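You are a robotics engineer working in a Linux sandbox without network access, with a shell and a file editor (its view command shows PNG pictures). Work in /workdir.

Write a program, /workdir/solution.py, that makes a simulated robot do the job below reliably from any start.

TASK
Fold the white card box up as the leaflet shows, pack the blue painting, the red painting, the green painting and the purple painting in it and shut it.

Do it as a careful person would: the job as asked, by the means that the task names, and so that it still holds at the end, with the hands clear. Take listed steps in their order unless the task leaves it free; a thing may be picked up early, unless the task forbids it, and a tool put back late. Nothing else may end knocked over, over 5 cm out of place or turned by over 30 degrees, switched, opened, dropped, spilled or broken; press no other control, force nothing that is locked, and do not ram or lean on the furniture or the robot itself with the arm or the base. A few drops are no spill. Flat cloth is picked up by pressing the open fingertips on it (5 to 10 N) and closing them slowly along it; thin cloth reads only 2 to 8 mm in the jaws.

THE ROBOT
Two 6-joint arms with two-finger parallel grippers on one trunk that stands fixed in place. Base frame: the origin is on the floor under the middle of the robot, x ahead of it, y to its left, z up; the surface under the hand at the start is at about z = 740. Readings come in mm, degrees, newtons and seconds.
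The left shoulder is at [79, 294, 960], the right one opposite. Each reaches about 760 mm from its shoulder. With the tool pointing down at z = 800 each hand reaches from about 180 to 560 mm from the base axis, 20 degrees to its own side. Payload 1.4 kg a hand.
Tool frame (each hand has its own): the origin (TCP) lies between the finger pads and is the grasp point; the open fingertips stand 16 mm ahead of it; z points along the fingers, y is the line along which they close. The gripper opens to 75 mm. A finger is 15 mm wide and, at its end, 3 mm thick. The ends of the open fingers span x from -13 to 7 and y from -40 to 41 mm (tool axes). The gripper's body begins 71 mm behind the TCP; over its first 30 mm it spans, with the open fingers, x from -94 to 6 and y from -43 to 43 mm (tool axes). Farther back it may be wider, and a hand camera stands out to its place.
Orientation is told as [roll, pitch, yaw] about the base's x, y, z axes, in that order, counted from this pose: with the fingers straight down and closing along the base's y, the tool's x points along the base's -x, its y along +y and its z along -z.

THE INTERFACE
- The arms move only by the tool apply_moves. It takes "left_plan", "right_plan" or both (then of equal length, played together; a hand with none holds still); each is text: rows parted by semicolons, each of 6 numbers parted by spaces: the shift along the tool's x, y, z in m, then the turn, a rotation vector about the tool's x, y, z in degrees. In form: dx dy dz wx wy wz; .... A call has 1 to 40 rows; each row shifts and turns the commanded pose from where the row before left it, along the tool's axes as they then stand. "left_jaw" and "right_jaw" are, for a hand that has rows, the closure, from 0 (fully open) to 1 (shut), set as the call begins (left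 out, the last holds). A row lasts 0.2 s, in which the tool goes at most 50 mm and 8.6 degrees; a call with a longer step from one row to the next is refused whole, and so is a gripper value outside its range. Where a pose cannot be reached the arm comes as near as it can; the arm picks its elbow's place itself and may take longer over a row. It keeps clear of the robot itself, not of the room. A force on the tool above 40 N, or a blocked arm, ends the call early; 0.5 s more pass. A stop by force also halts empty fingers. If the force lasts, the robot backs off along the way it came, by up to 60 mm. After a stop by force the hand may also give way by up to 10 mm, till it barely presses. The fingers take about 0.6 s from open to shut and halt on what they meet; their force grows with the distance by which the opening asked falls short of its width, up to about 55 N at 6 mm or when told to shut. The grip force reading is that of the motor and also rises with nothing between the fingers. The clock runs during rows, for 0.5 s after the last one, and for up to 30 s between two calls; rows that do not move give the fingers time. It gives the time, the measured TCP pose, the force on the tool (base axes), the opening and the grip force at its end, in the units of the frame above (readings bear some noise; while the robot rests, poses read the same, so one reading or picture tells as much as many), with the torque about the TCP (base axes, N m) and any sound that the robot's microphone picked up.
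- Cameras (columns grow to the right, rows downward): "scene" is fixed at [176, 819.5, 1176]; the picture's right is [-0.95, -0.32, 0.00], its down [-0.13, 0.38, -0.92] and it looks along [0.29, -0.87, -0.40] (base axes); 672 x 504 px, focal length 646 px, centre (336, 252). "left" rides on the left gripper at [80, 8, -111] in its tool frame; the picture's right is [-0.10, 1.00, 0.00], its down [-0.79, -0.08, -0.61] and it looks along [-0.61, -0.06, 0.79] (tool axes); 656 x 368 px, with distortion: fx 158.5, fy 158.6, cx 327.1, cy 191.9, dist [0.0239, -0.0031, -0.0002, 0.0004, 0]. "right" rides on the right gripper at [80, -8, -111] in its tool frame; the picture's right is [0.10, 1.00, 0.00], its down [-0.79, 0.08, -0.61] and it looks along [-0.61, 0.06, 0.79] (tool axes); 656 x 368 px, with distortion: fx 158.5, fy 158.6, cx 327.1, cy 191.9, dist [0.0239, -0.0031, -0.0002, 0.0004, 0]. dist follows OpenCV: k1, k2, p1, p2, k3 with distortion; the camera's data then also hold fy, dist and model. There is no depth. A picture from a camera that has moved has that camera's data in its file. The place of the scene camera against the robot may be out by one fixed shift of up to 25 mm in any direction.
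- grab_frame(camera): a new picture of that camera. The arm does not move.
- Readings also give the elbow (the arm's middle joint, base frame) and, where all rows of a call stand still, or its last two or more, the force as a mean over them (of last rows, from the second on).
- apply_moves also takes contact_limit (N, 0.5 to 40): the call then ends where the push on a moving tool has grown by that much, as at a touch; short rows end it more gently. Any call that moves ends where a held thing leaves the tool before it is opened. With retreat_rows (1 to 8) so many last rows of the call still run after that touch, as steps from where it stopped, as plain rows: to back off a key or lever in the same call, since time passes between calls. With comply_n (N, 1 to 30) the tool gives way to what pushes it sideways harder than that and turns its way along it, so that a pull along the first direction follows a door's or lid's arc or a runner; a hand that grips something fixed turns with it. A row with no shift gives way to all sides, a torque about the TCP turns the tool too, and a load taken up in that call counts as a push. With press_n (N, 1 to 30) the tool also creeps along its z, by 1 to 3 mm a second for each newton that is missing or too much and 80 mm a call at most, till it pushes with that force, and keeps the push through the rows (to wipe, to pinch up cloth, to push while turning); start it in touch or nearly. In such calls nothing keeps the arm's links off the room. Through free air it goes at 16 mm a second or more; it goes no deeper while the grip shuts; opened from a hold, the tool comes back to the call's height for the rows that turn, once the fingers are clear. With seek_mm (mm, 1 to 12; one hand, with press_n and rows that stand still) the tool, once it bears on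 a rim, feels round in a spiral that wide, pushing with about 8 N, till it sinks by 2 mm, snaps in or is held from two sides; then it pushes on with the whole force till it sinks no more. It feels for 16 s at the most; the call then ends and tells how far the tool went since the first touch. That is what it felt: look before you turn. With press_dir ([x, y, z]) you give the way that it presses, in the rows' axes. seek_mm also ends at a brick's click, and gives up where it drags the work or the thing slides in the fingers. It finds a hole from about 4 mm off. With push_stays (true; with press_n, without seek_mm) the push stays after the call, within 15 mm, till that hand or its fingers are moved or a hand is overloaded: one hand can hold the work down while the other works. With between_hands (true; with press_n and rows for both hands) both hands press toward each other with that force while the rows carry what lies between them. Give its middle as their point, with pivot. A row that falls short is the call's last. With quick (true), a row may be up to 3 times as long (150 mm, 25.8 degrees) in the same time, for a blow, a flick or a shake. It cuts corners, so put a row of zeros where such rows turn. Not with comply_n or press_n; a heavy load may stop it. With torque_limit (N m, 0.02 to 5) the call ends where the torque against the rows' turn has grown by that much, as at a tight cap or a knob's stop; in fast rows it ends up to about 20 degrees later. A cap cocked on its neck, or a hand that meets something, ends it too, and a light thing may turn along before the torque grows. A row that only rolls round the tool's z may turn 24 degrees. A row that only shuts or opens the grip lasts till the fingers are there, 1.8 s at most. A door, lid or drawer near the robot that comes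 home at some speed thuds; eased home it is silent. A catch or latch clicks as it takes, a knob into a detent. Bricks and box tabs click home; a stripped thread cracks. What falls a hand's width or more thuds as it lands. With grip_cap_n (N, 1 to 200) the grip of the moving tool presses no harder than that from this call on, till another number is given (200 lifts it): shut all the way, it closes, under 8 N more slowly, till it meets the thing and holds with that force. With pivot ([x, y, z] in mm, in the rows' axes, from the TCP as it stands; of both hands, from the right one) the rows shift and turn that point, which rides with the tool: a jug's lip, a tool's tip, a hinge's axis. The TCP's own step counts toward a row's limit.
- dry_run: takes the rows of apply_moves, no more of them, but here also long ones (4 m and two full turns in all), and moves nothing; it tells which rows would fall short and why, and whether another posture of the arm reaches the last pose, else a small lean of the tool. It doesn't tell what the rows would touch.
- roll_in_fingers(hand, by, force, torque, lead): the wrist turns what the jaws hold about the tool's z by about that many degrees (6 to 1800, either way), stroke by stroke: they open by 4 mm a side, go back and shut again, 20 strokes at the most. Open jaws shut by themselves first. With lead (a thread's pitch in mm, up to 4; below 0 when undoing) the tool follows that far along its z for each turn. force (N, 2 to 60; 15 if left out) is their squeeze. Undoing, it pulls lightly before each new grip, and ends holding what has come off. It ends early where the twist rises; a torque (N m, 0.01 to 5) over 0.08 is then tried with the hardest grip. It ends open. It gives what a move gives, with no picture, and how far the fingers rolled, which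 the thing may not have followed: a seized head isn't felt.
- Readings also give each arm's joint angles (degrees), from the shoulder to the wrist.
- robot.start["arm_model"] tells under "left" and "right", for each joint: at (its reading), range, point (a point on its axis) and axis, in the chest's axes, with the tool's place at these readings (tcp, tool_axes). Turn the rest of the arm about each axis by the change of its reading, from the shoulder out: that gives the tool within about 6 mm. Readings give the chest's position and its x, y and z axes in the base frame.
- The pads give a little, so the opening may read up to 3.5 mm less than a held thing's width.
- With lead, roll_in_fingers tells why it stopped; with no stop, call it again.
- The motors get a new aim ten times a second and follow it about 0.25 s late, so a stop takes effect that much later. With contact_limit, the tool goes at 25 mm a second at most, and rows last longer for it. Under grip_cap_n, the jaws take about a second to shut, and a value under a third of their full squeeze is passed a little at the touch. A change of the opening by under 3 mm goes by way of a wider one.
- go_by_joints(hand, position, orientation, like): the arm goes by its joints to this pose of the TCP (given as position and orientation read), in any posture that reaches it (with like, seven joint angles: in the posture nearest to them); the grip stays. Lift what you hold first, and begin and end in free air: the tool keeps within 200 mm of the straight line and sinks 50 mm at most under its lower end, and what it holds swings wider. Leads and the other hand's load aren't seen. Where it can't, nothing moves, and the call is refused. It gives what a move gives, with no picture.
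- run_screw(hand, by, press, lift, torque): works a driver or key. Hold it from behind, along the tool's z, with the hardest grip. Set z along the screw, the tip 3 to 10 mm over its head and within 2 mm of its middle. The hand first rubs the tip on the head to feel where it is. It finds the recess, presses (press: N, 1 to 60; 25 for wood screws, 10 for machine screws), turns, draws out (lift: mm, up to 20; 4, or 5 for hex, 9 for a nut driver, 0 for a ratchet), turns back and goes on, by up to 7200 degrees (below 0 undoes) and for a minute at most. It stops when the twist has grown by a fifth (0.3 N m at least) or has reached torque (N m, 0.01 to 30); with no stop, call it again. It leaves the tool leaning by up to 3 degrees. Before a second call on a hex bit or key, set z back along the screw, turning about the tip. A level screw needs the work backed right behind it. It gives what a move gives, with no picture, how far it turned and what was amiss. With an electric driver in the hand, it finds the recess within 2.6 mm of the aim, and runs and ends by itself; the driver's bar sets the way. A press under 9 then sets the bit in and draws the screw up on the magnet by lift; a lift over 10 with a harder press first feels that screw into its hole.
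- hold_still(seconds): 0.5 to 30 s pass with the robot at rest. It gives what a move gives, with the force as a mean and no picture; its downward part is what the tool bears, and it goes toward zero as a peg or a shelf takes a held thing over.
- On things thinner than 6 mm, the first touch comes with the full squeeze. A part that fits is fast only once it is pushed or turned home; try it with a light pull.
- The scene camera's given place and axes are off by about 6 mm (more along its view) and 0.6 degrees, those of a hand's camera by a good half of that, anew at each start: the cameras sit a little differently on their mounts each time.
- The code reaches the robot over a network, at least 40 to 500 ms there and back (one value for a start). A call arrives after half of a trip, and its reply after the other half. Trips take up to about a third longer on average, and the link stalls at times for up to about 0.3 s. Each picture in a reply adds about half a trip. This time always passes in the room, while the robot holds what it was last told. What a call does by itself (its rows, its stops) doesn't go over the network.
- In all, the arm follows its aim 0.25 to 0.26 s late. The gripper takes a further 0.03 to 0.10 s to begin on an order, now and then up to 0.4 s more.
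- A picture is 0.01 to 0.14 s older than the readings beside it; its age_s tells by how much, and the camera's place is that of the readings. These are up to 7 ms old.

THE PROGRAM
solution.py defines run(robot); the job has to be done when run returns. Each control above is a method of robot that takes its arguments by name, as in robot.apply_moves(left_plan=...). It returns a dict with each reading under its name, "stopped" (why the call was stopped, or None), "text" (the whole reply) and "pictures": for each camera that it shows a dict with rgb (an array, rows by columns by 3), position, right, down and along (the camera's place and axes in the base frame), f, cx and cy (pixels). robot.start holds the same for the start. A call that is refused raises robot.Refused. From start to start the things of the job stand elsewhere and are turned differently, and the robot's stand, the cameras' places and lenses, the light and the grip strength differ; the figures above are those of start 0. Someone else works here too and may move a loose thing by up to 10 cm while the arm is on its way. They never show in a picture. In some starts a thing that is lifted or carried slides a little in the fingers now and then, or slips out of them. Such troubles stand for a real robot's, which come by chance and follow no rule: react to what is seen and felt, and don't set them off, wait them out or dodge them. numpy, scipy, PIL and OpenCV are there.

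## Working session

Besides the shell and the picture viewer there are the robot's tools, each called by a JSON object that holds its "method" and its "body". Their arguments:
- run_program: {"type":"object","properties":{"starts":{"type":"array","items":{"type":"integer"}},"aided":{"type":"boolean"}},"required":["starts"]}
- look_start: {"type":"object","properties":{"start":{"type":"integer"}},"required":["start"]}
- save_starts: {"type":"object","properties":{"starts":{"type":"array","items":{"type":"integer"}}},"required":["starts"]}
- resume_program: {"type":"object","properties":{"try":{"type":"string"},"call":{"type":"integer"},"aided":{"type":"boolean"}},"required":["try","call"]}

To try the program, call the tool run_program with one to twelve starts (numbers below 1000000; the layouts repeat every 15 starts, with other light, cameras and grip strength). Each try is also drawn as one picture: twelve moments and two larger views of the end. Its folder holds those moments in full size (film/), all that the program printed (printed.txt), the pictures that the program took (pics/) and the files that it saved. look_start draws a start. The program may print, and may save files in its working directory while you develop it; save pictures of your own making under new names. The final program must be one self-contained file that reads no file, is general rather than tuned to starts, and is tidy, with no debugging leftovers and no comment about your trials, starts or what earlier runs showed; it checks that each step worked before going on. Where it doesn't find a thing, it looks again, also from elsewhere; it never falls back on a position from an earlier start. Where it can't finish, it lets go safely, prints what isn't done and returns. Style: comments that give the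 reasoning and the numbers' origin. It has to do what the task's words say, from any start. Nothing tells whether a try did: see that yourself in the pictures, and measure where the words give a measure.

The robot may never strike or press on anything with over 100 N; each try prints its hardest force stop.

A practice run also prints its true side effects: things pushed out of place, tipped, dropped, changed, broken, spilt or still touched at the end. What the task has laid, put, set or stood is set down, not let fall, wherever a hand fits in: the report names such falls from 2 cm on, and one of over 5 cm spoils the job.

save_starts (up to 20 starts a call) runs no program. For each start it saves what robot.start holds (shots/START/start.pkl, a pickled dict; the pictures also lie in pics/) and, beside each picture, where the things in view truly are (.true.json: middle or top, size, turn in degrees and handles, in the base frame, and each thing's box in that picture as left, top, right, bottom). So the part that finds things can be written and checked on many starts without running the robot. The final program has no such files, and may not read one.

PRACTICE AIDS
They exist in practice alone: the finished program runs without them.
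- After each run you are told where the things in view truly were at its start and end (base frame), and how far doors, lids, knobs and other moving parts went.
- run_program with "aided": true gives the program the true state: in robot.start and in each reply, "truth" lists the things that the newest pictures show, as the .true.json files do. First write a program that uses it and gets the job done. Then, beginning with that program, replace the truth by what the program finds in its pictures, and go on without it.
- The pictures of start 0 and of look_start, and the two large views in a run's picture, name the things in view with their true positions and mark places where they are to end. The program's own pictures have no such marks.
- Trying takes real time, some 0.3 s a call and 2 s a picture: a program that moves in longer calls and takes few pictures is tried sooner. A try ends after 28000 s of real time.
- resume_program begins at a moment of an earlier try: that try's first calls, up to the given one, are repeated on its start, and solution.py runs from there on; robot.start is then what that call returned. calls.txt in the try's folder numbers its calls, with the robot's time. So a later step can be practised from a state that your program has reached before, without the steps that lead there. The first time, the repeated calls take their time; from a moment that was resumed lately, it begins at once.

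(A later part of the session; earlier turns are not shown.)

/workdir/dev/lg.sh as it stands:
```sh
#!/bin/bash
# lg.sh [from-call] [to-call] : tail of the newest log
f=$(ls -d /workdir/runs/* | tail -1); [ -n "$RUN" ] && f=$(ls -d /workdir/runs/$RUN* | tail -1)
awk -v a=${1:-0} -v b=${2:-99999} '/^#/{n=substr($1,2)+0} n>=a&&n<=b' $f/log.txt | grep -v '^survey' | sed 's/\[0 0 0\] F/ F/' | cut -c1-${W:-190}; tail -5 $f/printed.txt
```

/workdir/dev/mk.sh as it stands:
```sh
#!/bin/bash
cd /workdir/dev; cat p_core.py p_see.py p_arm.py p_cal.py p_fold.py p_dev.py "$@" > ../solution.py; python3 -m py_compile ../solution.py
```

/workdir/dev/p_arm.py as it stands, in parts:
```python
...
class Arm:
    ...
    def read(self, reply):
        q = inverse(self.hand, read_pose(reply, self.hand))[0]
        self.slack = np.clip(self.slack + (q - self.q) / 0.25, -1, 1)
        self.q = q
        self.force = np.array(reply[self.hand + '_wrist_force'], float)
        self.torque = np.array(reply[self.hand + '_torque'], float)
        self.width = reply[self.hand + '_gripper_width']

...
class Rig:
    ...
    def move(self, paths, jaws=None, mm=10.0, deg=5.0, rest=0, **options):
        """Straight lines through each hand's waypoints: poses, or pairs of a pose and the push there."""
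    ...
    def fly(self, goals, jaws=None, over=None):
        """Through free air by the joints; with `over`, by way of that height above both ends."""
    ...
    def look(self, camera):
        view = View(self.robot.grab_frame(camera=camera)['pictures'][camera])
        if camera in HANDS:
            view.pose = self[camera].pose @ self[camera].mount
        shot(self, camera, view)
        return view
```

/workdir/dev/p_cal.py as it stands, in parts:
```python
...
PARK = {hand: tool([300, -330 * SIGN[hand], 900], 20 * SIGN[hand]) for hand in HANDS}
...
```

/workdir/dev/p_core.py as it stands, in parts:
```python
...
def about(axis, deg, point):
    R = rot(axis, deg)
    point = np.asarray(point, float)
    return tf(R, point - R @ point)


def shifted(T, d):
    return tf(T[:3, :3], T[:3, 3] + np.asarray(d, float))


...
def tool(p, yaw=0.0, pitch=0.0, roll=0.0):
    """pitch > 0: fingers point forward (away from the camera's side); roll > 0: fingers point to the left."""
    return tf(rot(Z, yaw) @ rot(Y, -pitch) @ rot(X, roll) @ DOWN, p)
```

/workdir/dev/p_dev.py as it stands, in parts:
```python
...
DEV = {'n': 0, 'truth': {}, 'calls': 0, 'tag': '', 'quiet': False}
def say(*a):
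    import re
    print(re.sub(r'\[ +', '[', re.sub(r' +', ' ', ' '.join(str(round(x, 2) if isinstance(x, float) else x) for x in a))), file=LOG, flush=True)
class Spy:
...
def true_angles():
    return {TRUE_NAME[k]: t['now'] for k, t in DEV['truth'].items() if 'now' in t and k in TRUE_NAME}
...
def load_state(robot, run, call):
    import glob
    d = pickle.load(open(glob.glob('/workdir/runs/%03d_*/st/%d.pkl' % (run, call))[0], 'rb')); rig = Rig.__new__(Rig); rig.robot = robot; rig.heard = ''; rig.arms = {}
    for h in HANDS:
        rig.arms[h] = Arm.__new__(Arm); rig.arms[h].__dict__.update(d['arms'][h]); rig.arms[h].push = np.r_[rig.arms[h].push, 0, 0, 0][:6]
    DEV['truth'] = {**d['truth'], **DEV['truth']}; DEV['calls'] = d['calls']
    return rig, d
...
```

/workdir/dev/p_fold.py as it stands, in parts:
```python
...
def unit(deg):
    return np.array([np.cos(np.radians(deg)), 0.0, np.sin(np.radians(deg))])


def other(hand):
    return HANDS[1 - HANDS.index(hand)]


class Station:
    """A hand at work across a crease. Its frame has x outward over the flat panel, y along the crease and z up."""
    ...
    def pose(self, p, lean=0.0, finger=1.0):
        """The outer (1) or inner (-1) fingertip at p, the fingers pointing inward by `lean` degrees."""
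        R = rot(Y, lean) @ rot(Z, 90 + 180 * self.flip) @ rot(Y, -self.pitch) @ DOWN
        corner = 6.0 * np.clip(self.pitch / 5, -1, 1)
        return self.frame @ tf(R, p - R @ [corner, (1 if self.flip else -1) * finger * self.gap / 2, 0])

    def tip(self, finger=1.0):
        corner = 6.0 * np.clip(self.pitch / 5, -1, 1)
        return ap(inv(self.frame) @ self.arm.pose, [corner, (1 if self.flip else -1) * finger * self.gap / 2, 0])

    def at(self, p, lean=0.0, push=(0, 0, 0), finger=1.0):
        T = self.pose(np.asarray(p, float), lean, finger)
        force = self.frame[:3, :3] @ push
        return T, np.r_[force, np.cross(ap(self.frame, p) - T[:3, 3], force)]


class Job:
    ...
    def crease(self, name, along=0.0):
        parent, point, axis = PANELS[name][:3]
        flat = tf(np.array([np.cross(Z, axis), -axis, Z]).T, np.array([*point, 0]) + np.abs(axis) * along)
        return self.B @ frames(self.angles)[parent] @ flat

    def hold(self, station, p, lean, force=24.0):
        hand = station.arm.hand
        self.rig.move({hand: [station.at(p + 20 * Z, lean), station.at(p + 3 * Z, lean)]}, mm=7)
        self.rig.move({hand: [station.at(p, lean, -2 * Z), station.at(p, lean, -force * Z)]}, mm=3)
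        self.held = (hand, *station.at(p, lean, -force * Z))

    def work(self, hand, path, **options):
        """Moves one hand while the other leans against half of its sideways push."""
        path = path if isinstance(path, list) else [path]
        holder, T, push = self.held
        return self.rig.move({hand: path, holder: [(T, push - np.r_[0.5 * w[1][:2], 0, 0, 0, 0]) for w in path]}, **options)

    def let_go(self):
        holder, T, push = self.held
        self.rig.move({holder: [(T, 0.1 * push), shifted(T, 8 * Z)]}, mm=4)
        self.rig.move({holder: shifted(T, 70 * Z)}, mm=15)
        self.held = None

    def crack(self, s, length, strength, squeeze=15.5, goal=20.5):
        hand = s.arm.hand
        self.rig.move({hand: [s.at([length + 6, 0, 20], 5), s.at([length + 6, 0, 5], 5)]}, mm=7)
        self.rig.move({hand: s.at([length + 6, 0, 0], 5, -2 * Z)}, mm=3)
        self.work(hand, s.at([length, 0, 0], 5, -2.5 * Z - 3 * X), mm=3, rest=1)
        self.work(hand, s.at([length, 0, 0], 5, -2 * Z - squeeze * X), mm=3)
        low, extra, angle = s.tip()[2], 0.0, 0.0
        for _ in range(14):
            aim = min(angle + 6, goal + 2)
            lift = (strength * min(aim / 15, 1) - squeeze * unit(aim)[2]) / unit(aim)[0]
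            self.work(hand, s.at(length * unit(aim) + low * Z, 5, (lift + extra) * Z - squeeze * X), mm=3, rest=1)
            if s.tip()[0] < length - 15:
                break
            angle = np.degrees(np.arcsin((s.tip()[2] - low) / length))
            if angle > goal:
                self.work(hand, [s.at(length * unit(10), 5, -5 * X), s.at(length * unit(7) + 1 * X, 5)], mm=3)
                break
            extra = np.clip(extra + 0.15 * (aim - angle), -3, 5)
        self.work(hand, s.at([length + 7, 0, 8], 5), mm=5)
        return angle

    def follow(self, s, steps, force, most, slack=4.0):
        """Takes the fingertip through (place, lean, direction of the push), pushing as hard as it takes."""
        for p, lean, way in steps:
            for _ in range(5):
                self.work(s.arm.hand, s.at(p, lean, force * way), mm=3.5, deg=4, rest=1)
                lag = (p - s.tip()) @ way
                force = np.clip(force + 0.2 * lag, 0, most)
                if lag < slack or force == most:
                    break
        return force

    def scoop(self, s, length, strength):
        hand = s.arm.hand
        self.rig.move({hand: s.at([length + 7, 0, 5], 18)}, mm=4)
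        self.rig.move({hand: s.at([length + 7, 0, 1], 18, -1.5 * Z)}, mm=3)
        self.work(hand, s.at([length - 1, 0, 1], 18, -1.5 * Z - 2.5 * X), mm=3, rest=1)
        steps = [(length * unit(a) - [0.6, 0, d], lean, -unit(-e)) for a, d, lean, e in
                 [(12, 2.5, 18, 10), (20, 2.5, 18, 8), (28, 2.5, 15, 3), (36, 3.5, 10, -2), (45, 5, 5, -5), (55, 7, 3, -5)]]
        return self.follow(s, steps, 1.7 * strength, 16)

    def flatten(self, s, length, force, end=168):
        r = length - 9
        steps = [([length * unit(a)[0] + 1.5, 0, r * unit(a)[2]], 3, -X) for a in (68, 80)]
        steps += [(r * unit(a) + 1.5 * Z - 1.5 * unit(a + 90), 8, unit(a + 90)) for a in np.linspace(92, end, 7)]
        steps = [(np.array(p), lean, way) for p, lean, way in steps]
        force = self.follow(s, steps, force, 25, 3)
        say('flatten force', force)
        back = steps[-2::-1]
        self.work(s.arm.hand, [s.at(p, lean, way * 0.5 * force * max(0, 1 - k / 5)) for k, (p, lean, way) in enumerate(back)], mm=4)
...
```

```bash
cd /workdir/dev; ./lg.sh
```

```text
#32 go r[127.9 2.4 33.1] e[-0.2 1.4 1.5] F[0 -1 0] M[-1 0 3] w29.9 l[-39. -1.6 32.8] e[1.4 -2.3 -0.5][0 0 0] F[0 0 0] M[0 -5 1] w0.0 box(405 -11 741 y-105 t0)
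#33 go l[-37.2 -1.1 6. ] e[1.3 -1. -0. ] F[0 0 0] M[2 3 -3] w0.0 
#34 go l[-36.3 -2.2 1.9] e[2. -2.2 -1.2] F[0 0 25] M[-2 -12 2] w0.0 
#35 look scene 
#36 crack r[124.4 -0.9 6.6] e[-1.4 -0.8 0.3] F[1 -2 1] M[5 -3 -1] w29.9 
#37 crack r[126.2 -1.3 1.6] e[0.7 -1. 0.2] F[0 0 3] M[-1 2 -6] w29.9 
#38 crack r[118.9 -1.1 1.7] e[-1.2 -1. 0.6][-1 0 0] F[3 0 2] M[1 -6 -1] w30.2 
#39 crack r[119.5 -4.2 1.1] e[-0.3 -3.8 0.2][-1 0 0] F[15 0 -1] M[-4 -31 3] w31.6 
#40 crack r[119.8 -4.4 2.9] e[0.4 -4.4 -2.7][-1 0 0] F[16 0 -2] M[3 -21 1] w31.3 sideR=3.2 box(406 -11 741 y-105 t0)
#41 crack r[119.4 -4.3 5.6] e[0.1 -4.1 -1.9][-1 0 0] F[15 -1 -2] M[-3 -22 4] w31.6 sideR=7.0
#42 crack r[119. -4.4 9.5] e[0.1 -4.2 -0.5][-1 0 0] F[16 0 -1] M[4 -31 2] w31.3 sideR=12.5
#43 crack r[118. -4.3 13.4] e[0.2 -4. -0.5][-1 0 0] F[16 -1 -1] M[4 -23 4] w31.3 sideR=17.8
#44 crack r[17.2 21.9 53.8] e[-99.2 22.2 36.1][5 21 2] F[-1 2 0] M[-2 -4 3] w29.9 sideR=2.9
#45 crack r[126.3 -1.7 10.9] e[1.1 -0.9 1.2] F[-1 2 0] M[-1 0 1] w29.9 
crack 16.57
#46 scoop r[127. 0.8 9.8] e[-0.9 1.1 0.7] F[-1 1 0] M[-2 -5 -4] w29.9 
#47 scoop r[130.3 -1.1 5.2] e[3.2 -1. -0.9][0 -1 0] F[1 -2 3] M[3 -3 -2] w29.9 
#48 scoop r[119.3 2.5 5.5] e[-1.6 1.6 0.1][0 1 0] F[3 0 2] M[-2 -6 -3] w30.2 
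#49 scoop r[118.7 0.9 11.8] e[-0.3 1.3 1.1] F[7 2 -2] M[1 -15 1] w30.7 sideR=11.7
#50 scoop r[117.2 0.9 16.4] e[0.2 0.9 -0.5] F[9 -1 -3] M[-1 -14 2] w30.7 sideR=18.4
#51 scoop r[115.7 0.6 19.4] e[1.3 0.6 -2.5] F[9 0 0] M[0 -11 4] w30.7 sideR=24.0
#52 scoop r[111.6 0.7 25.9] e[0.6 0.8 1.5] F[10 -2 0] M[2 -11 2] w30.7 sideR=35.4
#53 scoop r[103.8 1. 33.5] e[-2.8 1.2 6.8][0 1 0] F[10 -1 4] M[2 -19 2] w30.7 sideR=50.8
#54 scoop r[76.3 1.9 40.2] e[-24.4 2. 11.2][1 5 0] F[5 -1 3] M[-2 -17 3] w30.2 sideR=92.7
#55 flat r[80.8 3.4 38. ] e[-12.5 4.4 5.6][1 3 0] F[3 -1 0] M[1 -2 0] w30.2 sideR=83.8
#56 flat r[88.9 3.7 35.4] e[2.4 2.9 1. ][1 0 0] F[3 0 1] M[0 3 1] w30.2 sideR=72.9 box(406 -10 741 y-105 t0)
#57 flat r[87.2 3.2 36. ] e[1.1 3.4 1.7][1 0 0] F[3 0 0] M[1 -3 4] w30.2 sideR=75.7
#58 flat r[79.7 1.8 37.6] e[3.9 3. 0.1][0 -1 0] F[0 1 -1] M[-3 -9 2] w30.2 sideR=83.9
#59 flat r[75.5 2.8 37.9] e[4.7 1.6 0.7][0 -1 0] F[6 -1 1] M[2 -5 -1] w30.2 sideR=93.0
#60 flat r[69.8 2.5 37.6] e[0.2 2.6 0.7] F[3 1 -1] M[-6 -7 3] w30.4 sideR=102.6
#61 flat r[63.2 2.2 35.8] e[1.2 2.2 1.2] F[4 -1 2] M[-5 -6 4] w30.2 sideR=113.3
#62 flat r[54.7 2.5 31.4] e[-1.2 2.6 0.8][1 0 0] F[3 -1 3] M[3 -7 -1] w30.2 sideR=129.3
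#63 flat r[51.9 2.3 29.4] e[1.4 2.4 3.9][1 0 0] F[3 -1 3] M[-2 -10 1] w30.2 earR=-1.0 sideR=134.8 heelR=-1.0
#64 flat r[51.4 2.2 28.1] e[0.6 2.3 2.7] F[5 -2 5] M[2 -10 2] w30.2 earR=-3.7 sideR=136.3 heelR=-3.7
#65 flat r[50. 2.2 27.3] e[3.8 2.4 8.1] F[5 -2 8] M[-3 -14 4] w30.2 earR=-9.4 sideR=139.0 heelR=-9.3
#66 flat r[48.7 2.3 25.8] e[2.4 2.2 6.6] F[5 -1 10] M[-1 -17 2] w30.2 earR=-16.3 sideR=142.2 heelR=-16.3
#67 flat r[48.1 2.1 25.3] e[1.8 2. 6.1] F[5 1 9] M[0 -16 -2] w30.2 earR=-20.5 sideR=143.6 heelR=-20.4
#68 flat r[47.3 2.3 24.7] e[1.1 2.2 5.4] F[4 1 10] M[-2 -25 4] w30.2 earR=-25.5 sideR=145.5 heelR=-25.4
#69 flat r[46.8 2.1 23.7] e[0.6 2.1 4.5] F[6 0 12] M[0 -27 3] w30.2 earR=-29.2 sideR=147.1 heelR=-29.2
#70 flat r[45.3 3.1 21.6] e[2.8 3.8 9.3] F[3 0 14] M[-1 -28 0] w30.2 earR=-45.8 sideR=151.7 heelR=-45.8
#71 flat r[43.3 3.6 17.3] e[-0.2 4.1 5.1] F[3 0 15] M[-4 -28 -1] w30.2 earR=-74.9 sideR=159.8 heelR=-74.9
#72 flat r[43.1 3.5 16.9] e[-0.4 3.6 4.8] F[3 1 18] M[-1 -33 4] w30.2 earR=-77.6 heelR=-77.5
#73 flat r[43. 3.4 17.1] e[-0.6 3.3 4.9] F[3 0 19] M[0 -29 2] w30.2 
#74 flat r[42.8 3.4 17.1] e[-0.9 3. 4.9] F[4 1 19] M[-4 -37 1] w30.2 
flatten force 17.29
#75 flat r[94.5 0.6 31.4] e[0.6 1.3 -0.6] F[-1 2 0] M[-3 1 -2] w29.9 earR=-41.9 sideR=94.2 heelR=-42.0
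#76 flat r[94.5 1. 75.9] e[-0.9 -0.1 -0.5] F[0 2 -1] M[1 4 0] w29.9 
#77 flat l[-39. -1. 7.3] e[-0.1 -0.5 -3. ][-1 0 0] F[0 0 -1] M[4 -2 3] w0.0 
#78 flat l[-39. 0.5 72. ] e[-0.5 0.6 -1. ] F[1 0 -1] M[3 2 5] w0.0 
#79 look scene 
#80 go l[-127.1 -0.5 30.7] e[-0.3 -0.6 -1.3] F[0 0 1] M[0 0 3] w29.9 r[36.4 0.9 34.4] e[-1.2 1.9 1.1][0 0 0] F[0 1 0] M[0 -2 -2] w0.0 
#81 go r[38.1 -0.7 6.1] e[-0.3 -0.5 0.2] F[0 1 0] M[-3 -2 1] w0.0 
#82 go r[38.5 -0.3 4.2] e[0.3 -0.3 1. ] F[0 -1 27] M[8 13 -6] w0.0 
#83 look scene 
#84 crack l[-125.5 -0.1 6.8] e[1.4 -0.2 0.5] F[0 0 0] M[-3 1 0] w29.9 
#85 crack l[-125.4 -3.1 0.7] e[0.3 -3. -0.6][-1 0 0] F[-1 -2 5] M[8 6 -1] w29.9 
#86 crack l[-118.5 -2.4 0.9] e[1.4 -2.1 -0.2][-1 -1 0] F[-4 -3 3] M[0 6 -1] w30.2 
#87 crack l[-116.5 -2.1 1.8] e[3.2 -1.8 0.9] F[-16 0 -1] M[3 31 -1] w31.3 
#88 crack l[-116.6 -1.7 3.3] e[2.8 -1.8 -3. ] F[-15 0 -2] M[7 26 -5] w31.3 sideL=2.1
#89 crack l[-116.5 -1.9 7.5] e[2.8 -1.8 -0.2] F[-15 1 -3] M[3 26 -5] w31.3 sideL=8.1
#90 crack l[-115.8 -2.1 10.6] e[2.7 -1.9 -1.3] F[-15 -1 -2] M[6 28 -4] w31.3 sideL=12.7 box(406 -11 741 y-105 t0)
#91 crack l[-115.7 -2.1 11.2] e[1.9 -1.9 -3.7] F[-14 0 -2] M[3 33 -6] w31.3 sideL=13.8
#92 crack l[-22.8 -5.6 32.7] e[94.7 -5.5 17.1][0 -17 -3] F[0 0 -1] M[-3 7 -2] w29.9 sideL=0.3
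#93 crack l[-122.9 -1.7 9.2] e[1.6 -1.6 -0.7] F[-1 -1 0] M[-2 -6 -3] w29.9 box(406 -10 741 y-105 t0)
crack 12.61
#94 scoop l[-127.3 -2.6 8.6] e[0.3 -2.2 -0.9] F[0 -1 1] M[-1 6 -1] w29.9 
#95 scoop l[-128.1 -2.1 4.5] e[-0.9 -2. -1.2] F[1 0 3] M[4 3 5] w29.9 
#96 scoop l[-119.3 -0.2 4.7] e[2.1 -0.4 -0.8][0 -1 0] F[-4 -1 2] M[-6 6 -1] w30.2 
#97 scoop l[-118.1 0.3 10.3] e[0.8 0.5 -0.2] F[-8 0 -2] M[2 15 -3] w30.7 sideL=7.2 box(406 -11 741 y-105 t0)
#98 scoop l[-72.4 -1.4 31.4] e[44.6 -1.2 14.5][0 -8 -1] F[0 1 0] M[4 3 -3] w29.9 sideL=1.8
#99 scoop l[-111.9 1.1 22.3] e[0.8 1.7 0.7] F[0 1 -1] M[-1 -4 0] w29.9 box(406 -10 741 y-105 t0)
#100 scoop l[-112.2 0.7 24.3] e[0.6 0.4 -0.1] F[-1 1 0] M[-1 -4 0] w29.9 
#101 scoop l[-102.3 -0.7 27.4] e[4.2 -0.7 0.2][0 -1 0] F[-1 -2 1] M[1 -5 -2] w29.9 
#102 scoop l[-99. -1.2 28.7] e[1.6 -1. -0.4] F[-1 -2 -1] M[4 1 1] w29.9 
#103 flat l[-92.6 0.2 32.7] e[1.6 0.3 0.3] F[-1 -2 0] M[2 1 -3] w29.9 
#104 flat l[-83.9 -1. 34. ] e[1.6 -0.8 -0.3] F[-2 -3 0] M[1 -5 -2] w29.9 
#105 flat l[-75.9 -2.6 34.4] e[-0.4 -1.7 -3. ] F[1 1 -1] M[3 3 1] w29.9 
#106 flat l[-70.7 0.7 36.7] e[0.6 0.3 -0.6] F[0 -2 0] M[-1 5 -5] w29.9 
#107 flat l[-59.2 -0.5 34.8] e[3.1 -0.3 0.2] F[0 -2 1] M[-2 5 -2] w29.9 
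#108 flat l[-55.4 -1.2 30.3] e[0.3 -1. -0.4] F[-1 -2 0] M[-1 0 -3] w29.9 
#109 flat l[-49.6 -0.2 25.6] e[0.9 -0.1 0.1] F[0 -2 1] M[-2 0 -5] w29.9 
#110 flat l[-45.4 0.8 19.2] e[0.9 0.9 0. ] F[0 -2 0] M[-3 -4 -6] w29.9 
#111 flat l[-41.3 3.3 13.4] e[2.3 3.4 1.3][1 0 0] F[-1 0 1] M[-3 -3 2] w29.9 
flatten force 0.15
#112 flat l[-92.8 0.5 31.4] e[-0.4 1.2 -0.6] F[1 2 -1] M[-4 2 4] w29.9 
#113 flat l[-94.6 -1. 74.6] e[1.4 -1.4 -1.9] F[-1 1 -2] M[0 0 -2] w29.9 
#114 flat r[37.6 0.6 10.3] e[-1.5 0.8 0.1] F[1 -1 0] M[2 -5 -1] w0.0 
#115 flat r[36.9 0.8 73.3] e[-1.5 1. 0.4] F[0 1 -1] M[2 0 1] w0.0 
#116 look scene 
```

View /workdir/runs/017_start13/film.png

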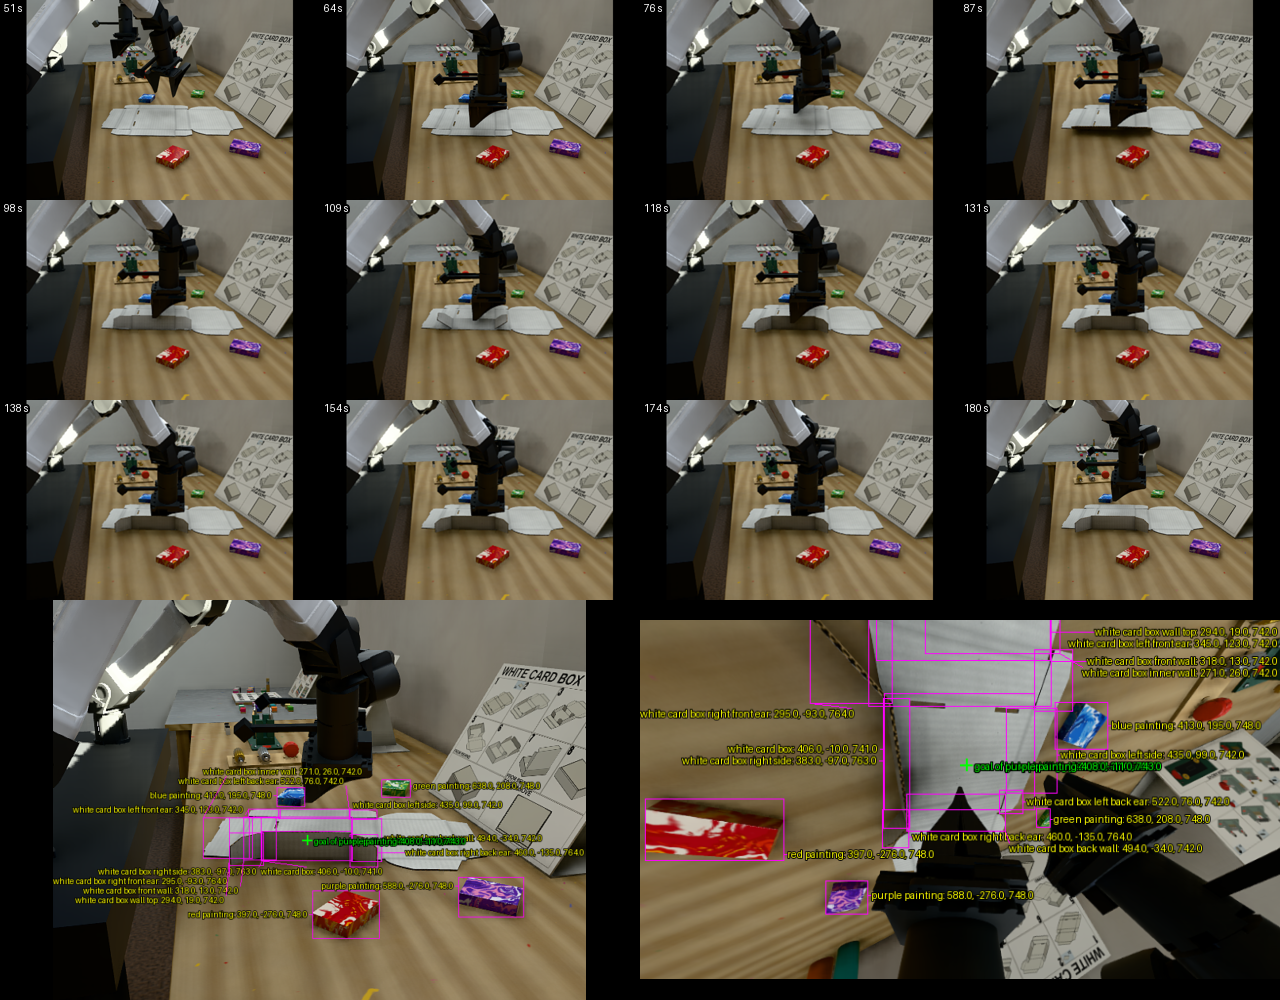

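```bash
cd /workdir/dev
python3 - <<'E'
s=open('p_fold.py').read()
a=s.index('    def crack(self'); b=s.index('    def follow(self')
s=s[:a]+'''    def tilt(self, s, edge, reach, gap, squeeze=9.0, top=32.0):
        """Lifts the free edge at `edge`, so that the card turns about the held crease `reach` behind it."""
        hand, lean = s.arm.hand, 6 if gap < 3 else 15
        self.rig.move({hand: [s.at([edge + 7, 0, 20], lean), s.at([edge + 7, 0, 5], lean)]}, mm=7)
        self.rig.move({hand: s.at([edge + 7, 0, 0], lean, -2.5 * Z)}, mm=3)
        self.work(hand, s.at([edge, 0, 0], lean, -3 * Z - 3 * X), mm=3, rest=1)
        self.work(hand, s.at([edge, 0, 0], lean, -3 * Z - squeeze * X), mm=3)

        def arc(a, squeeze):
            return s.at((edge - reach) * X + reach * unit(a), lean, min(a / 15, 1) * 250 / reach * unit(a + 90) - squeeze * unit(a))
        for a in np.linspace(0, top, 5)[1:]:
            self.work(hand, arc(a, squeeze), mm=7)
        self.work(hand, [arc(top * 0.7, squeeze), arc(top * 0.4, squeeze)], mm=8)
        self.work(hand, [arc(top * 0.4, 0), s.at((edge - reach) * X + (reach + 12) * unit(top * 0.4), lean)], mm=4)

'''+s[b:]
a=s.index('    def scoop(self')
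s=s[:a]+'''    def scoop(self, s, length, strength):
        hand = s.arm.hand
        self.rig.move({hand: [s.at([length + 9, 0, 25], 20), s.at([length + 9, 0, 5], 20)]}, mm=7)
        self.rig.move({hand: s.at([length + 9, 0, 1], 20, -1.5 * Z)}, mm=3)
        for x, z, lean, force in [(-4, 2, 20, (-0.7, 0, 0)), (-7, 7, 20, (-1.3, 0, 0.6)), (-12, 15, 20, (-1.3, 0, 0.8)), (-20, 24, 12, (-1.1, 0, 0.6)), (-30, 31, 5, (-1, 0, 0.2)), (-42, 33, 5, (-0.9, 0, 0))]:
            self.work(hand, s.at([length + x, 0, z], lean, strength * np.array(force)), mm=3.5, rest=1)
        return strength

    def flatten(self, s, length, force, end=146):
        r = length - 9
        steps = [(r * unit(a) + 1.5 * Z - 1.5 * unit(a + 90), 8, unit(a + 90)) for a in np.linspace(100, end, 5)]
        force = self.follow(s, steps, force, 12, 3)
        say('flatten force', force)
        back = steps[-2::-1] + [(r * unit(75), 8, -X)]
        self.work(s.arm.hand, [s.at(p, lean, way * 0.5 * force * max(0, 1 - k / 4)) for k, (p, lean, way) in enumerate(back)], mm=4)
        self.rig.move({s.arm.hand: s.at(back[-1][0] + 45 * Z + 10 * X)}, mm=10)
'''
open('p_fold.py','w').write(s)
E
cat > e14.py <<'E'

def run(robot):
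    robot=Spy(robot); rig,d=load_state(robot,12,31); job=DEV['job']=Job(rig,d['B'])
    for hand,name,gap in (('left','sideL',0),('right','sideR',8)):
        F=job.crease(name)
        s=Station(rig[hand],F,30,hand=='left'); h=Station(rig[other(hand)],F,0,hand=='left')
        p=np.array([-183-30,0,3.])
        DEV['tag']='go'
        rig.fly({hand:s.pose(np.array([50,0,30.]),5),other(hand):h.pose(p+30*Z,-5)},{hand:30,other(hand):0},over=830)
        job.hold(h,p,-5); rig.look('scene')
        DEV['tag']='tilt'; job.tilt(s,43.1,226.1,gap)
        job.let_go(); rig.look('scene')
        if gap==0:
            F=job.crease('sideR')
            s=Station(rig['right'],F,30,False); h=Station(rig['left'],F,0,False)
            p=np.array([-140,0,3.])
            DEV['tag']='go'
            rig.fly({'right':s.pose(np.array([52,0,30.]),20),'left':h.pose(p+30*Z,-22)},{'right':30,'left':0},over=830)
            job.hold(h,p,-22); rig.look('scene')
            DEV['tag']='scoop'; f=job.scoop(s,43.1,4.8)
            DEV['tag']='flat'; job.flatten(s,43.1,f)
            job.let_go(); rig.look('scene')
            break
    DEV['tag']='drag'
    G=job.B@tool([0,0,3],90)
    rig.fly({'right':shifted(G,70*Z),'left':PARK['left']},{'right':70},over=830)
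    rig.move({'right':[shifted(G,5*Z)]})
    rig.move({'right':[(G,-2*Z),(G,-8*Z)]},mm=3)
    rig.move({'right':[(G,-8*Z-4*X),(shifted(G,-30*X),-8*Z-4*X)]},mm=5)
    rig.look('scene')
    G=shifted(G,-30*X); G=about(Z,15,G[:3,3])@G
    rig.move({'right':[(G,-8*Z)]},mm=5,deg=3)
    rig.look('scene')
    rig.move({'right':[shifted(G,70*Z)]})
E
./mk.sh e14.py; python3 mock.py 13
```

```text
90 lines
```

```bash
cd /workdir; ls runs | tail -3; tail -32 solution.py; grep -n "def tilt" solution.py
```

```text
015_start13
016_start13
017_start13
    robot=Spy(robot); rig,d=load_state(robot,12,31); job=DEV['job']=Job(rig,d['B'])
    for hand,name,gap in (('left','sideL',0),('right','sideR',8)):
        F=job.crease(name)
        s=Station(rig[hand],F,30,hand=='left'); h=Station(rig[other(hand)],F,0,hand=='left')
        p=np.array([-183-30,0,3.])
        DEV['tag']='go'
        rig.fly({hand:s.pose(np.array([50,0,30.]),5),other(hand):h.pose(p+30*Z,-5)},{hand:30,other(hand):0},over=830)
        job.hold(h,p,-5); rig.look('scene')
        DEV['tag']='tilt'; job.tilt(s,43.1,226.1,gap)
        job.let_go(); rig.look('scene')
        if gap==0:
            F=job.crease('sideR')
            s=Station(rig['right'],F,30,False); h=Station(rig['left'],F,0,False)
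            p=np.array([-140,0,3.])
            DEV['tag']='go'
            rig.fly({'right':s.pose(np.array([52,0,30.]),20),'left':h.pose(p+30*Z,-22)},{'right':30,'left':0},over=830)
            job.hold(h,p,-22); rig.look('scene')
            DEV['tag']='scoop'; f=job.scoop(s,43.1,4.8)
            DEV['tag']='flat'; job.flatten(s,43.1,f)
            job.let_go(); rig.look('scene')
            break
    DEV['tag']='drag'
    G=job.B@tool([0,0,3],90)
    rig.fly({'right':shifted(G,70*Z),'left':PARK['left']},{'right':70},over=830)
    rig.move({'right':[shifted(G,5*Z)]})
    rig.move({'right':[(G,-2*Z),(G,-8*Z)]},mm=3)
    rig.move({'right':[(G,-8*Z-4*X),(shifted(G,-30*X),-8*Z-4*X)]},mm=5)
    rig.look('scene')
    G=shifted(G,-30*X); G=about(Z,15,G[:3,3])@G
    rig.move({'right':[(G,-8*Z)]},mm=5,deg=3)
    rig.look('scene')
    rig.move({'right':[shifted(G,70*Z)]})
755:    def tilt(self, s, edge, reach, gap, squeeze=9.0, top=32.0):
```

{"method": "resume_program", "body": {"try": "012_start13", "call": 31, "aided": true}}

```text
start 13: the program ran to its end; ended at 138 s after 51 calls; force stops 0; side effects: none; picture: runs/018_start13/film.png
truly, at the start (base frame, mm): white card box middle [405.0, -11.0, 741.0], turned -105.0 degrees; blue painting middle [413.0, 195.0, 748.0], turned -118.0 degrees; white card box inside top [407.0, -11.0, 743.0], turned -105.0 degrees; red painting middle [397.0, -276.0, 748.0], turned 41.0 degrees; green painting middle [638.0, 208.0, 748.0], turned 61.0 degrees; purple painting middle [588.0, -276.0, 748.0], turned 140.0 degrees; white card box left front ear middle [345.0, 122.0, 741.0], turned to -0.0 degrees (shut 90.0, open 0.0); white card box wall top middle [294.0, 19.0, 741.0], turned to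 -0.0 degrees (shut 90.0, open 0.0); white card box inner wall middle [270.0, 25.0, 741.0], turned to 0.0 degrees (shut 90.0, open 0.0); white card box front wall middle [318.0, 12.0, 741.0], turned to -0.0 degrees (shut 90.0, open 0.0); white card box left side middle [435.0, 98.0, 741.0], turned to 0.0 degrees (shut 90.0, open 0.0); white card box right front ear middle [287.0, -96.0, 741.0], turned to -0.0 degrees (shut 90.0, open 0.0); white card box right side middle [376.0, -120.0, 741.0], turned to 0.0 degrees (shut 90.0, open 0.0); white card box left back ear middle [522.0, 75.0, 741.0], turned to 0.0 degrees (shut 90.0, open 0.0); white card box right back ear middle [463.0, -143.0, 741.0], turned to 0.0 degrees (shut 90.0, open 0.0); white card box back wall middle [493.0, -34.0, 741.0], turned to -0.0 degrees (shut 90.0, open 0.0)
truly, at the end (base frame, mm): white card box middle [384.0, -8.0, 741.0], turned -104.0 degrees; blue painting middle [413.0, 195.0, 748.0], turned -118.0 degrees; white card box inside top [385.0, -9.0, 743.0], turned -104.0 degrees; red painting middle [397.0, -276.0, 748.0], turned 41.0 degrees; green painting middle [638.0, 208.0, 748.0], turned 61.0 degrees; purple painting middle [588.0, -276.0, 748.0], turned 140.0 degrees; white card box right side middle [360.0, -101.0, 763.0], turned to 79.7 degrees (shut 90.0, open 0.0); white card box front wall middle [295.0, 14.0, 742.0], turned to 0.1 degrees (shut 90.0, open 0.0); white card box back wall middle [472.0, -31.0, 741.0], turned to 0.0 degrees (shut 90.0, open 0.0); white card box wall top middle [271.0, 20.0, 742.0], turned to -0.0 degrees (shut 90.0, open 0.0); white card box right front ear middle [270.0, -79.0, 763.0], turned to -1.1 degrees (shut 90.0, open 0.0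); white card box left side middle [411.0, 101.0, 742.0], turned to 0.5 degrees (shut 90.0, open 0.0); white card box right back ear middle [448.0, -123.0, 762.0], turned to -1.0 degrees (shut 90.0, open 0.0); white card box inner wall middle [248.0, 26.0, 742.0], turned to -0.0 degrees (shut 90.0, open 0.0); white card box left front ear middle [321.0, 124.0, 742.0], turned to -0.0 degrees (shut 90.0, open 0.0); white card box left back ear middle [498.0, 79.0, 742.0], turned to 0.1 degrees (shut 90.0, open 0.0)
truly, parts that move: white card box left front ear turns from 90 (shut) to 0 (open) degrees: -0 at the start, -0.3 to -0 on the way, -0 at the end; white card box wall top turns from 90 (shut) to 0 (open) degrees: -0 at the start, -0 to -0 on the way, -0 at the end; white card box inner wall turns from 90 (shut) to 0 (open) degrees: 0 at the start, 0 to 0 on the way, -0 at the end; white card box front wall turns from 90 (shut) to 0 (open) degrees: -0 at the start, -0 to 0.2 on the way, 0.1 at the end; white card box left side turns from 90 (shut) to 0 (open) degrees: 0 at the start, 0 to 5 on the way, 0.5 at the end; white card box right front ear turns from 90 (shut) to 0 (open) degrees: -0 at the start, -8.5 to 0.2 on the way, -1.1 at the end; white card box right side turns from 90 (shut) to 0 (open) degrees: 0 at the start, -0.2 to 138.5 on the way, 79.7 at the end; white card box left back ear turns from 90 (shut) to 0 (open) degrees: 0 at the start, -0.2 to 0.1 on the way, 0.1 at the end
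```

```bash
cd /workdir/dev; ./lg.sh
```

```text
#32 go l[-127.8 -0.9 30.9] e[0.8 -1.1 -0.8] F[0 1 0] M[0 -4 1] w30.2 r[121.8 1.8 35.4] e[-1.2 0.7 2.1][0 0 0] F[0 -1 0] M[-1 0 3] w0.0 box(405 -11 741 y-105 t0)
#33 go r[121.3 -1.3 6.3] e[-0.3 -1.2 0.3] F[1 -1 1] M[0 -2 -2] w0.0 
#34 go r[121.6 0.6 4.4] e[0.3 0.6 1.4] F[2 -2 28] M[4 4 -5] w0.0 
#35 look scene 
#36 tilt l[-125.6 -2.1 7.4] e[0.1 -1.8 0.8] F[0 0 1] M[0 3 0] w30.2 
#37 tilt l[-126.9 -3.4 1.1] e[-1.2 -3.2 -0.5][-1 0 0] F[1 -3 5] M[5 5 1] w30.2 
#38 tilt l[-118.1 -2.7 1.2] e[3.7 -2.8 -0.2][-1 -1 1] F[-4 -2 3] M[2 11 -2] w30.4 
#39 tilt l[-117. -2.6 1.9] e[2.7 -2.4 0.6][-1 0 0] F[-9 -2 1] M[-2 19 1] w31.0 box(405 -11 742 y-105 t0)
#40 tilt l[-115.3 -2.2 30.9] e[2.2 -2.2 -2. ][-1 0 0] F[-9 0 -1] M[5 17 -1] w31.0 sideL=1.1 sideR=6.9 back=2.0 box(405 -12 753 y-105 t7)
#41 tilt l[-109.2 -2.7 61.2] e[1.6 -2.6 -2.7][-1 0 0] F[-8 -3 1] M[4 21 -1] w30.7 sideL=3.7 sideR=14.0 back=3.8 wingR=1.5 box(405 -14 765 y-105 t15)
#42 tilt l[-98.5 -2.7 91. ] e[1.6 -2.6 -2.6][-1 0 0] F[-8 -1 2] M[1 20 -2] w31.0 sideL=5.0 sideR=21.7 back=5.7 box(404 -18 777 y-105 t22)
#43 tilt l[-41. 0.4 119.5] e[44.4 0.4 -2.1][0 -8 -1] F[0 -1 -1] M[4 0 3] w30.2 sideL=0.6 sideR=2.2 back=0.3 box(406 -11 745 y-105 t2)
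#44 tilt l[-59.8 -1.3 55.5] e[52.7 -0.8 3.5][0 -10 -1] F[0 2 0] M[-3 4 4] w30.2 
#45 tilt l[-125.3 -2.6 53.1] e[0.3 -2.5 -0.8][-1 0 0] F[0 2 0] M[0 1 3] w30.2 
#46 tilt r[121. 0.8 11.5] e[-1.1 1.1 1.1] F[0 0 -2] M[4 0 0] w0.0 sideR=3.9 box(406 -11 741 y-105 t0)
#47 tilt r[120.4 1.6 74.9] e[-1.1 1.7 1.9] F[0 -1 -1] M[0 -2 0] w0.0 
#48 look scene 
#49 go r[129.9 -0. 35.8] e[0.5 -0.2 0.2] F[-1 0 1] M[-2 -5 1] w29.9 l[-48.9 -1. 33.8] e[1.6 -1.6 0.5][0 0 0] F[-1 1 1] M[-1 -2 -1] w0.0 
#50 go l[-47.9 -1. 6.4] e[0.6 -0.9 0.5] F[-1 -1 2] M[-1 2 4] w0.0 
#51 go l[-46.6 -1.4 2.4] e[1.7 -1.4 -0.7] F[0 0 25] M[1 -11 2] w0.0 
#52 look scene 
#53 scoop r[130.3 -0.1 9.5] e[0.7 -0.1 -0.6] F[0 -1 1] M[0 2 -2] w29.9 
#54 scoop r[131.4 -0. 6. ] e[2. 0.1 -0.2][0 -1 0] F[0 0 4] M[2 -11 2] w29.9 
#55 scoop r[119. 0.6 6.3] e[1.1 -0.1 -0.6][0 1 0] F[6 -1 2] M[-4 -7 2] w30.4 
#56 scoop r[118. -0.6 12.8] e[4.3 -0.3 1.1] F[9 0 -1] M[-2 -6 5] w30.7 sideR=13.4
#57 scoop r[115.1 -0.5 21.3] e[6.6 -0.5 1.2][-1 -1 0] F[9 1 -1] M[3 -13 5] w30.7 sideR=25.4 box(406 -10 741 y-105 t0)
#58 scoop r[103.5 -0.5 34.5] e[3.7 -0.4 7. ] F[8 -2 2] M[3 -15 5] w30.7 sideR=51.1
#59 scoop r[80.2 0.7 39.6] e[-9.5 0.8 7.3][0 2 0] F[6 -1 2] M[0 -6 -3] w30.2 sideR=85.0
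#60 scoop r[69.3 0.8 39.2] e[-8.4 0.9 5. ][0 2 0] F[5 -2 1] M[0 -12 3] w30.2 sideR=101.9
#61 flat r[63.4 0.6 38.4] e[-8. 1.9 1.3][0 1 0] F[2 2 -1] M[-2 -7 0] w30.2 sideR=111.6
#62 flat r[63.1 0.9 38.3] e[-2.7 0.5 2.2] F[2 0 2] M[0 -6 2] w30.2 
#63 flat r[58.9 0.8 36.2] e[-1.2 0.1 3.2] F[4 -2 3] M[-7 -6 1] w30.2 sideR=119.1
#64 flat r[56.9 -0.7 28.9] e[2.9 -0.6 -0. ][0 -1 0] F[4 -1 1] M[-2 -7 1] w30.2 sideR=128.7
#65 flat r[53.9 -1. 26.1] e[4.5 -0.9 2.2][-1 -1 0] F[5 -1 4] M[2 -6 0] w30.2 earR=-1.6 sideR=135.2 heelR=-1.6
#66 flat r[53.6 -0.9 25.9] e[4.2 -1. 2.1][-1 -1 0] F[4 0 4] M[1 -13 1] w30.2 earR=-2.9 heelR=-2.9
#67 flat r[53.2 -1.1 25.8] e[3.9 -1.1 1.9][-1 -1 0] F[4 0 6] M[-2 -16 0] w30.2 earR=-4.7 sideR=136.8 heelR=-4.7
#68 flat r[52.8 -1.2 25.4] e[3.6 -1.2 1.5][-1 -1 0] F[3 0 6] M[-2 -16 -1] w30.2 earR=-6.6 heelR=-6.6
#69 flat r[52.9 -1.2 24.9] e[3.7 -1.2 1. ][-1 -1 0] F[5 1 6] M[-4 -21 1] w30.2 earR=-8.5 sideR=138.5 heelR=-8.4
flatten force 7.48
#70 flat r[83.9 0.3 35.2] e[-0.3 1.7 0.4] F[-2 2 0] M[0 2 1] w29.9 earR=-1.1 sideR=79.9 heelR=-1.0
#71 flat r[96.1 0.4 76.7] e[-0.5 -0.7 -1. ] F[0 0 -1] M[4 0 -2] w29.9 
#72 flat l[-47.3 0.5 13.5] e[1.6 1. 3.2] F[1 4 -1] M[2 1 -6] w0.0 
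#73 flat l[-48.2 -0.1 73.7] e[0.4 -0. 0.8] F[0 0 -1] M[2 -3 0] w0.0 
#74 look scene 
#75 drag r[0.4 2.3 74.9] e[0.4 2.2 1.2] F[1 0 1] M[0 2 -2] w69.9 l[-300.8 -184.9 163.1] e[0.7 0.1 3. ][0 0 0] F[0 1 0] M[2 1 -1] w0.0 
#76 drag r[-1. 0.3 9.5] e[-1.1 0.3 1.5] F[0 0 1] M[-1 0 4] w69.9 
#77 drag r[0.6 -0.5 3.4] e[0.7 -0.5 0.4] F[4 -2 12] M[4 40 -1] w69.9 
#78 drag r[5.5 -27.2 3.5] e[-2.3 1.8 1. ] F[-2 4 7] M[10 14 -3] w69.9 box(384 -9 741 y-104 t0)
#79 look scene 
#80 drag r[5.4 -26.4 2.9] e[-1.8 2.9 -0.5][0 0 -1] F[3 -4 8] M[-9 8 -19] w69.9 box(384 -8 741 y-104 t0)
#81 look scene 
#82 drag r[7.4 -30.1 72.3] e[0. -1. -0.2] F[1 -1 -2] M[-1 -1 -4] w69.9 
```

```bash
cd /workdir/dev
cat > e15.py <<'E'

def run(robot):
    robot=Spy(robot); rig,d=load_state(robot,12,31); job=DEV['job']=Job(rig,d['B'])
    hand='left'; F=job.crease('sideL')
    s=Station(rig[hand],F,30,hand=='left'); h=Station(rig[other(hand)],F,0,hand=='left')
    p=np.array([-183-30,0,3.])
    rig.fly({hand:s.pose(np.array([50,0,30.]),5),other(hand):h.pose(p+30*Z,-5)},{hand:30,other(hand):0},over=830)
    job.hold(h,p,-5); rig.look('scene')
    edge,reach=43.1,226.1
    def slip():
        a=true_angles(); t1=np.radians(a['sideR']); t2=t1+np.radians(a['sideL'])
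        c=np.array([-183+183*np.cos(t1)+43.1*np.cos(t2),0,1.5+183*np.sin(t1)+43.1*np.sin(t2)]); d=s.tip()-c
        say('   t=%.1f R=%.1f L=%.1f radial %.1f tangential %.1f'%(DEV['last']['time_s'],a['sideR'],a['sideL'],d@unit(np.degrees(t2)),d@unit(np.degrees(t2)+90)), s.tip(), F[:3,:3].T@rig[hand].force)
    DEV['quiet']=True
    for lean,squeeze,mode in ((6,9,'creep'),(0,9,'creep'),(12,9,'creep'),(6,9,'follow'),(6,9,'fast')):
        say('TEST',lean,squeeze,mode)
        rig.move({hand: [s.at([edge + 9, 0, 20], lean), s.at([edge + 9, 0, 5], lean)]}, mm=9)
        rig.move({hand: s.at([edge + 9, 0, 0], lean, -2.5 * Z)}, mm=3)
        job.work(hand, s.at([edge, 0, 0], lean, -4 * Z - 3 * X), mm=3, rest=1); slip()
        job.work(hand, s.at([edge, 0, 0], lean, -4 * Z - squeeze * X), mm=3); slip()
        def arc(a, squeeze, out=0):
            return s.at((edge - reach) * X + (reach+out) * unit(a), lean-(a if mode=='follow' else 0), min(a / 15, 1) * 250 / reach * unit(a + 90) - squeeze * unit(a))
        if mode=='creep':
            job.work(hand,arc(10,squeeze),mm=10); slip()
            for k in range(5):
                job.work(hand,arc(10,squeeze),rest=7); slip()
            top=10
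        elif mode=='follow':
            for a in (8,16,24,30):
                job.work(hand,arc(a,squeeze),mm=8); slip()
            top=30
        else:
            job.work(hand,[arc(a,squeeze) for a in (3,12,22,32)],mm=14); slip(); top=32
        job.work(hand,[arc(top*.6,squeeze),arc(top*.3,squeeze),arc(top*.3,0,3),arc(top*.3,0,14)],mm=10); slip()
        if mode!='creep':
            job.work(hand,[arc(top*.3+4,0,14),s.at([30,0,top*.3*4+15],lean),s.at([30,0,3],lean,-4*Z),s.at([30,0,20],lean)],mm=10); slip()
E
./mk.sh e15.py; python3 mock.py 13
```

```text
12 linesTraceback (most recent call last):
  File "/workdir/dev/mock.py", line 23, in <module>
    try: G['run'](M())
         ~~~~~~~~^^^^^
  File "solution.py", line 906, in run
    job.work(hand, s.at([edge, 0, 0], lean, -4 * Z - 3 * X), mm=3, rest=1); slip()
                                                                            ~~~~^^
  File "solution.py", line 900, in slip
    say('   t=%.1f R=%.1f L=%.1f radial %.1f tangential %.1f'%(DEV['last']['time_s'],a['sideR'],a['sideL'],d@unit(np.degrees(t2)),d@unit(np.degrees(t2)+90)), s.tip(), F[:3,:3].T@rig[hand].force)
                                                               ~~~~~~~~~~~^^^^^^^^^^
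KeyError: 'time_s'
```

{"method": "resume_program", "body": {"try": "012_start13", "call": 31, "aided": true}}

```text
start 13: the program ran to its end; ended at 159 s after 54 calls; force stops 0; side effects: art box right side is still touched; picture: runs/019_start13/film.png
truly, at the start (base frame, mm): white card box middle [405.0, -11.0, 741.0], turned -105.0 degrees; blue painting middle [413.0, 195.0, 748.0], turned -118.0 degrees; white card box inside top [407.0, -11.0, 743.0], turned -105.0 degrees; red painting middle [397.0, -276.0, 748.0], turned 41.0 degrees; green painting middle [638.0, 208.0, 748.0], turned 61.0 degrees; purple painting middle [588.0, -276.0, 748.0], turned 140.0 degrees; white card box left front ear middle [345.0, 122.0, 741.0], turned to -0.0 degrees (shut 90.0, open 0.0); white card box wall top middle [294.0, 19.0, 741.0], turned to -0.0 degrees (shut 90.0, open 0.0); white card box inner wall middle [270.0, 25.0, 741.0], turned to 0.0 degrees (shut 90.0, open 0.0); white card box front wall middle [318.0, 12.0, 741.0], turned to -0.0 degrees (shut 90.0, open 0.0); white card box left side middle [435.0, 98.0, 741.0], turned to 0.0 degrees (shut 90.0, open 0.0); white card box right front ear middle [287.0, -96.0, 741.0], turned to -0.0 degrees (shut 90.0, open 0.0); white card box right side middle [376.0, -120.0, 741.0], turned to 0.0 degrees (shut 90.0, open 0.0); white card box left back ear middle [522.0, 75.0, 741.0], turned to 0.0 degrees (shut 90.0, open 0.0); white card box right back ear middle [463.0, -143.0, 741.0], turned to 0.0 degrees (shut 90.0, open 0.0); white card box back wall middle [493.0, -34.0, 741.0], turned to -0.0 degrees (shut 90.0, open 0.0)
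truly, at the end (base frame, mm): white card box middle [406.0, -11.0, 744.0], turned -105.0 degrees; blue painting middle [413.0, 195.0, 748.0], turned -118.0 degrees; white card box inside top [407.0, -12.0, 745.0], turned -105.0 degrees; red painting middle [397.0, -276.0, 748.0], turned 41.0 degrees; green painting middle [638.0, 208.0, 748.0], turned 61.0 degrees; purple painting middle [588.0, -276.0, 748.0], turned 140.0 degrees; white card box right side middle [377.0, -121.0, 741.0], turned to 1.3 degrees (shut 90.0, open 0.0); white card box left side middle [435.0, 98.0, 747.0], turned to -0.1 degrees (shut 90.0, open 0.0); white card box right back ear middle [464.0, -144.0, 742.0], turned to 0.5 degrees (shut 90.0, open 0.0); white card box right front ear middle [287.0, -96.0, 742.0], turned to 0.4 degrees (shut 90.0, open 0.0); white card box left front ear middle [345.0, 122.0, 747.0], turned to 0.1 degrees (shut 90.0, open 0.0); white card box left back ear middle [522.0, 74.0, 747.0], turned to 0.2 degrees (shut 90.0, open 0.0); white card box front wall middle [318.0, 12.0, 744.0], turned to 1.1 degrees (shut 90.0, open 0.0); white card box back wall middle [494.0, -35.0, 744.0], turned to 0.0 degrees (shut 90.0, open 0.0); white card box wall top middle [294.0, 19.0, 745.0], turned to -0.0 degrees (shut 90.0, open 0.0); white card box inner wall middle [271.0, 25.0, 745.0], turned to -0.0 degrees (shut 90.0, open 0.0)
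truly, parts that move: white card box left front ear turns from 90 (shut) to 0 (open) degrees: -0 at the start, -0 to 0.1 on the way, 0.1 at the end; white card box wall top turns from 90 (shut) to 0 (open) degrees: -0 at the start, -0 to -0 on the way, -0 at the end; white card box inner wall turns from 90 (shut) to 0 (open) degrees: 0 at the start, 0 to 0 on the way, -0 at the end; white card box front wall turns from 90 (shut) to 0 (open) degrees: -0 at the start, -0 to 1.2 on the way, 1.1 at the end; white card box left side turns from 90 (shut) to 0 (open) degrees: 0 at the start, -0.2 to 4.8 on the way, -0.1 at the end; white card box right front ear turns from 90 (shut) to 0 (open) degrees: -0 at the start, -0 to 0.4 on the way, 0.4 at the end; white card box right side turns from 90 (shut) to 0 (open) degrees: 0 at the start, -0.2 to 30.9 on the way, 1.3 at the end; white card box left back ear turns from 90 (shut) to 0 (open) degrees: 0 at the start, 0 to 0.2 on the way, 0.2 at the end
```

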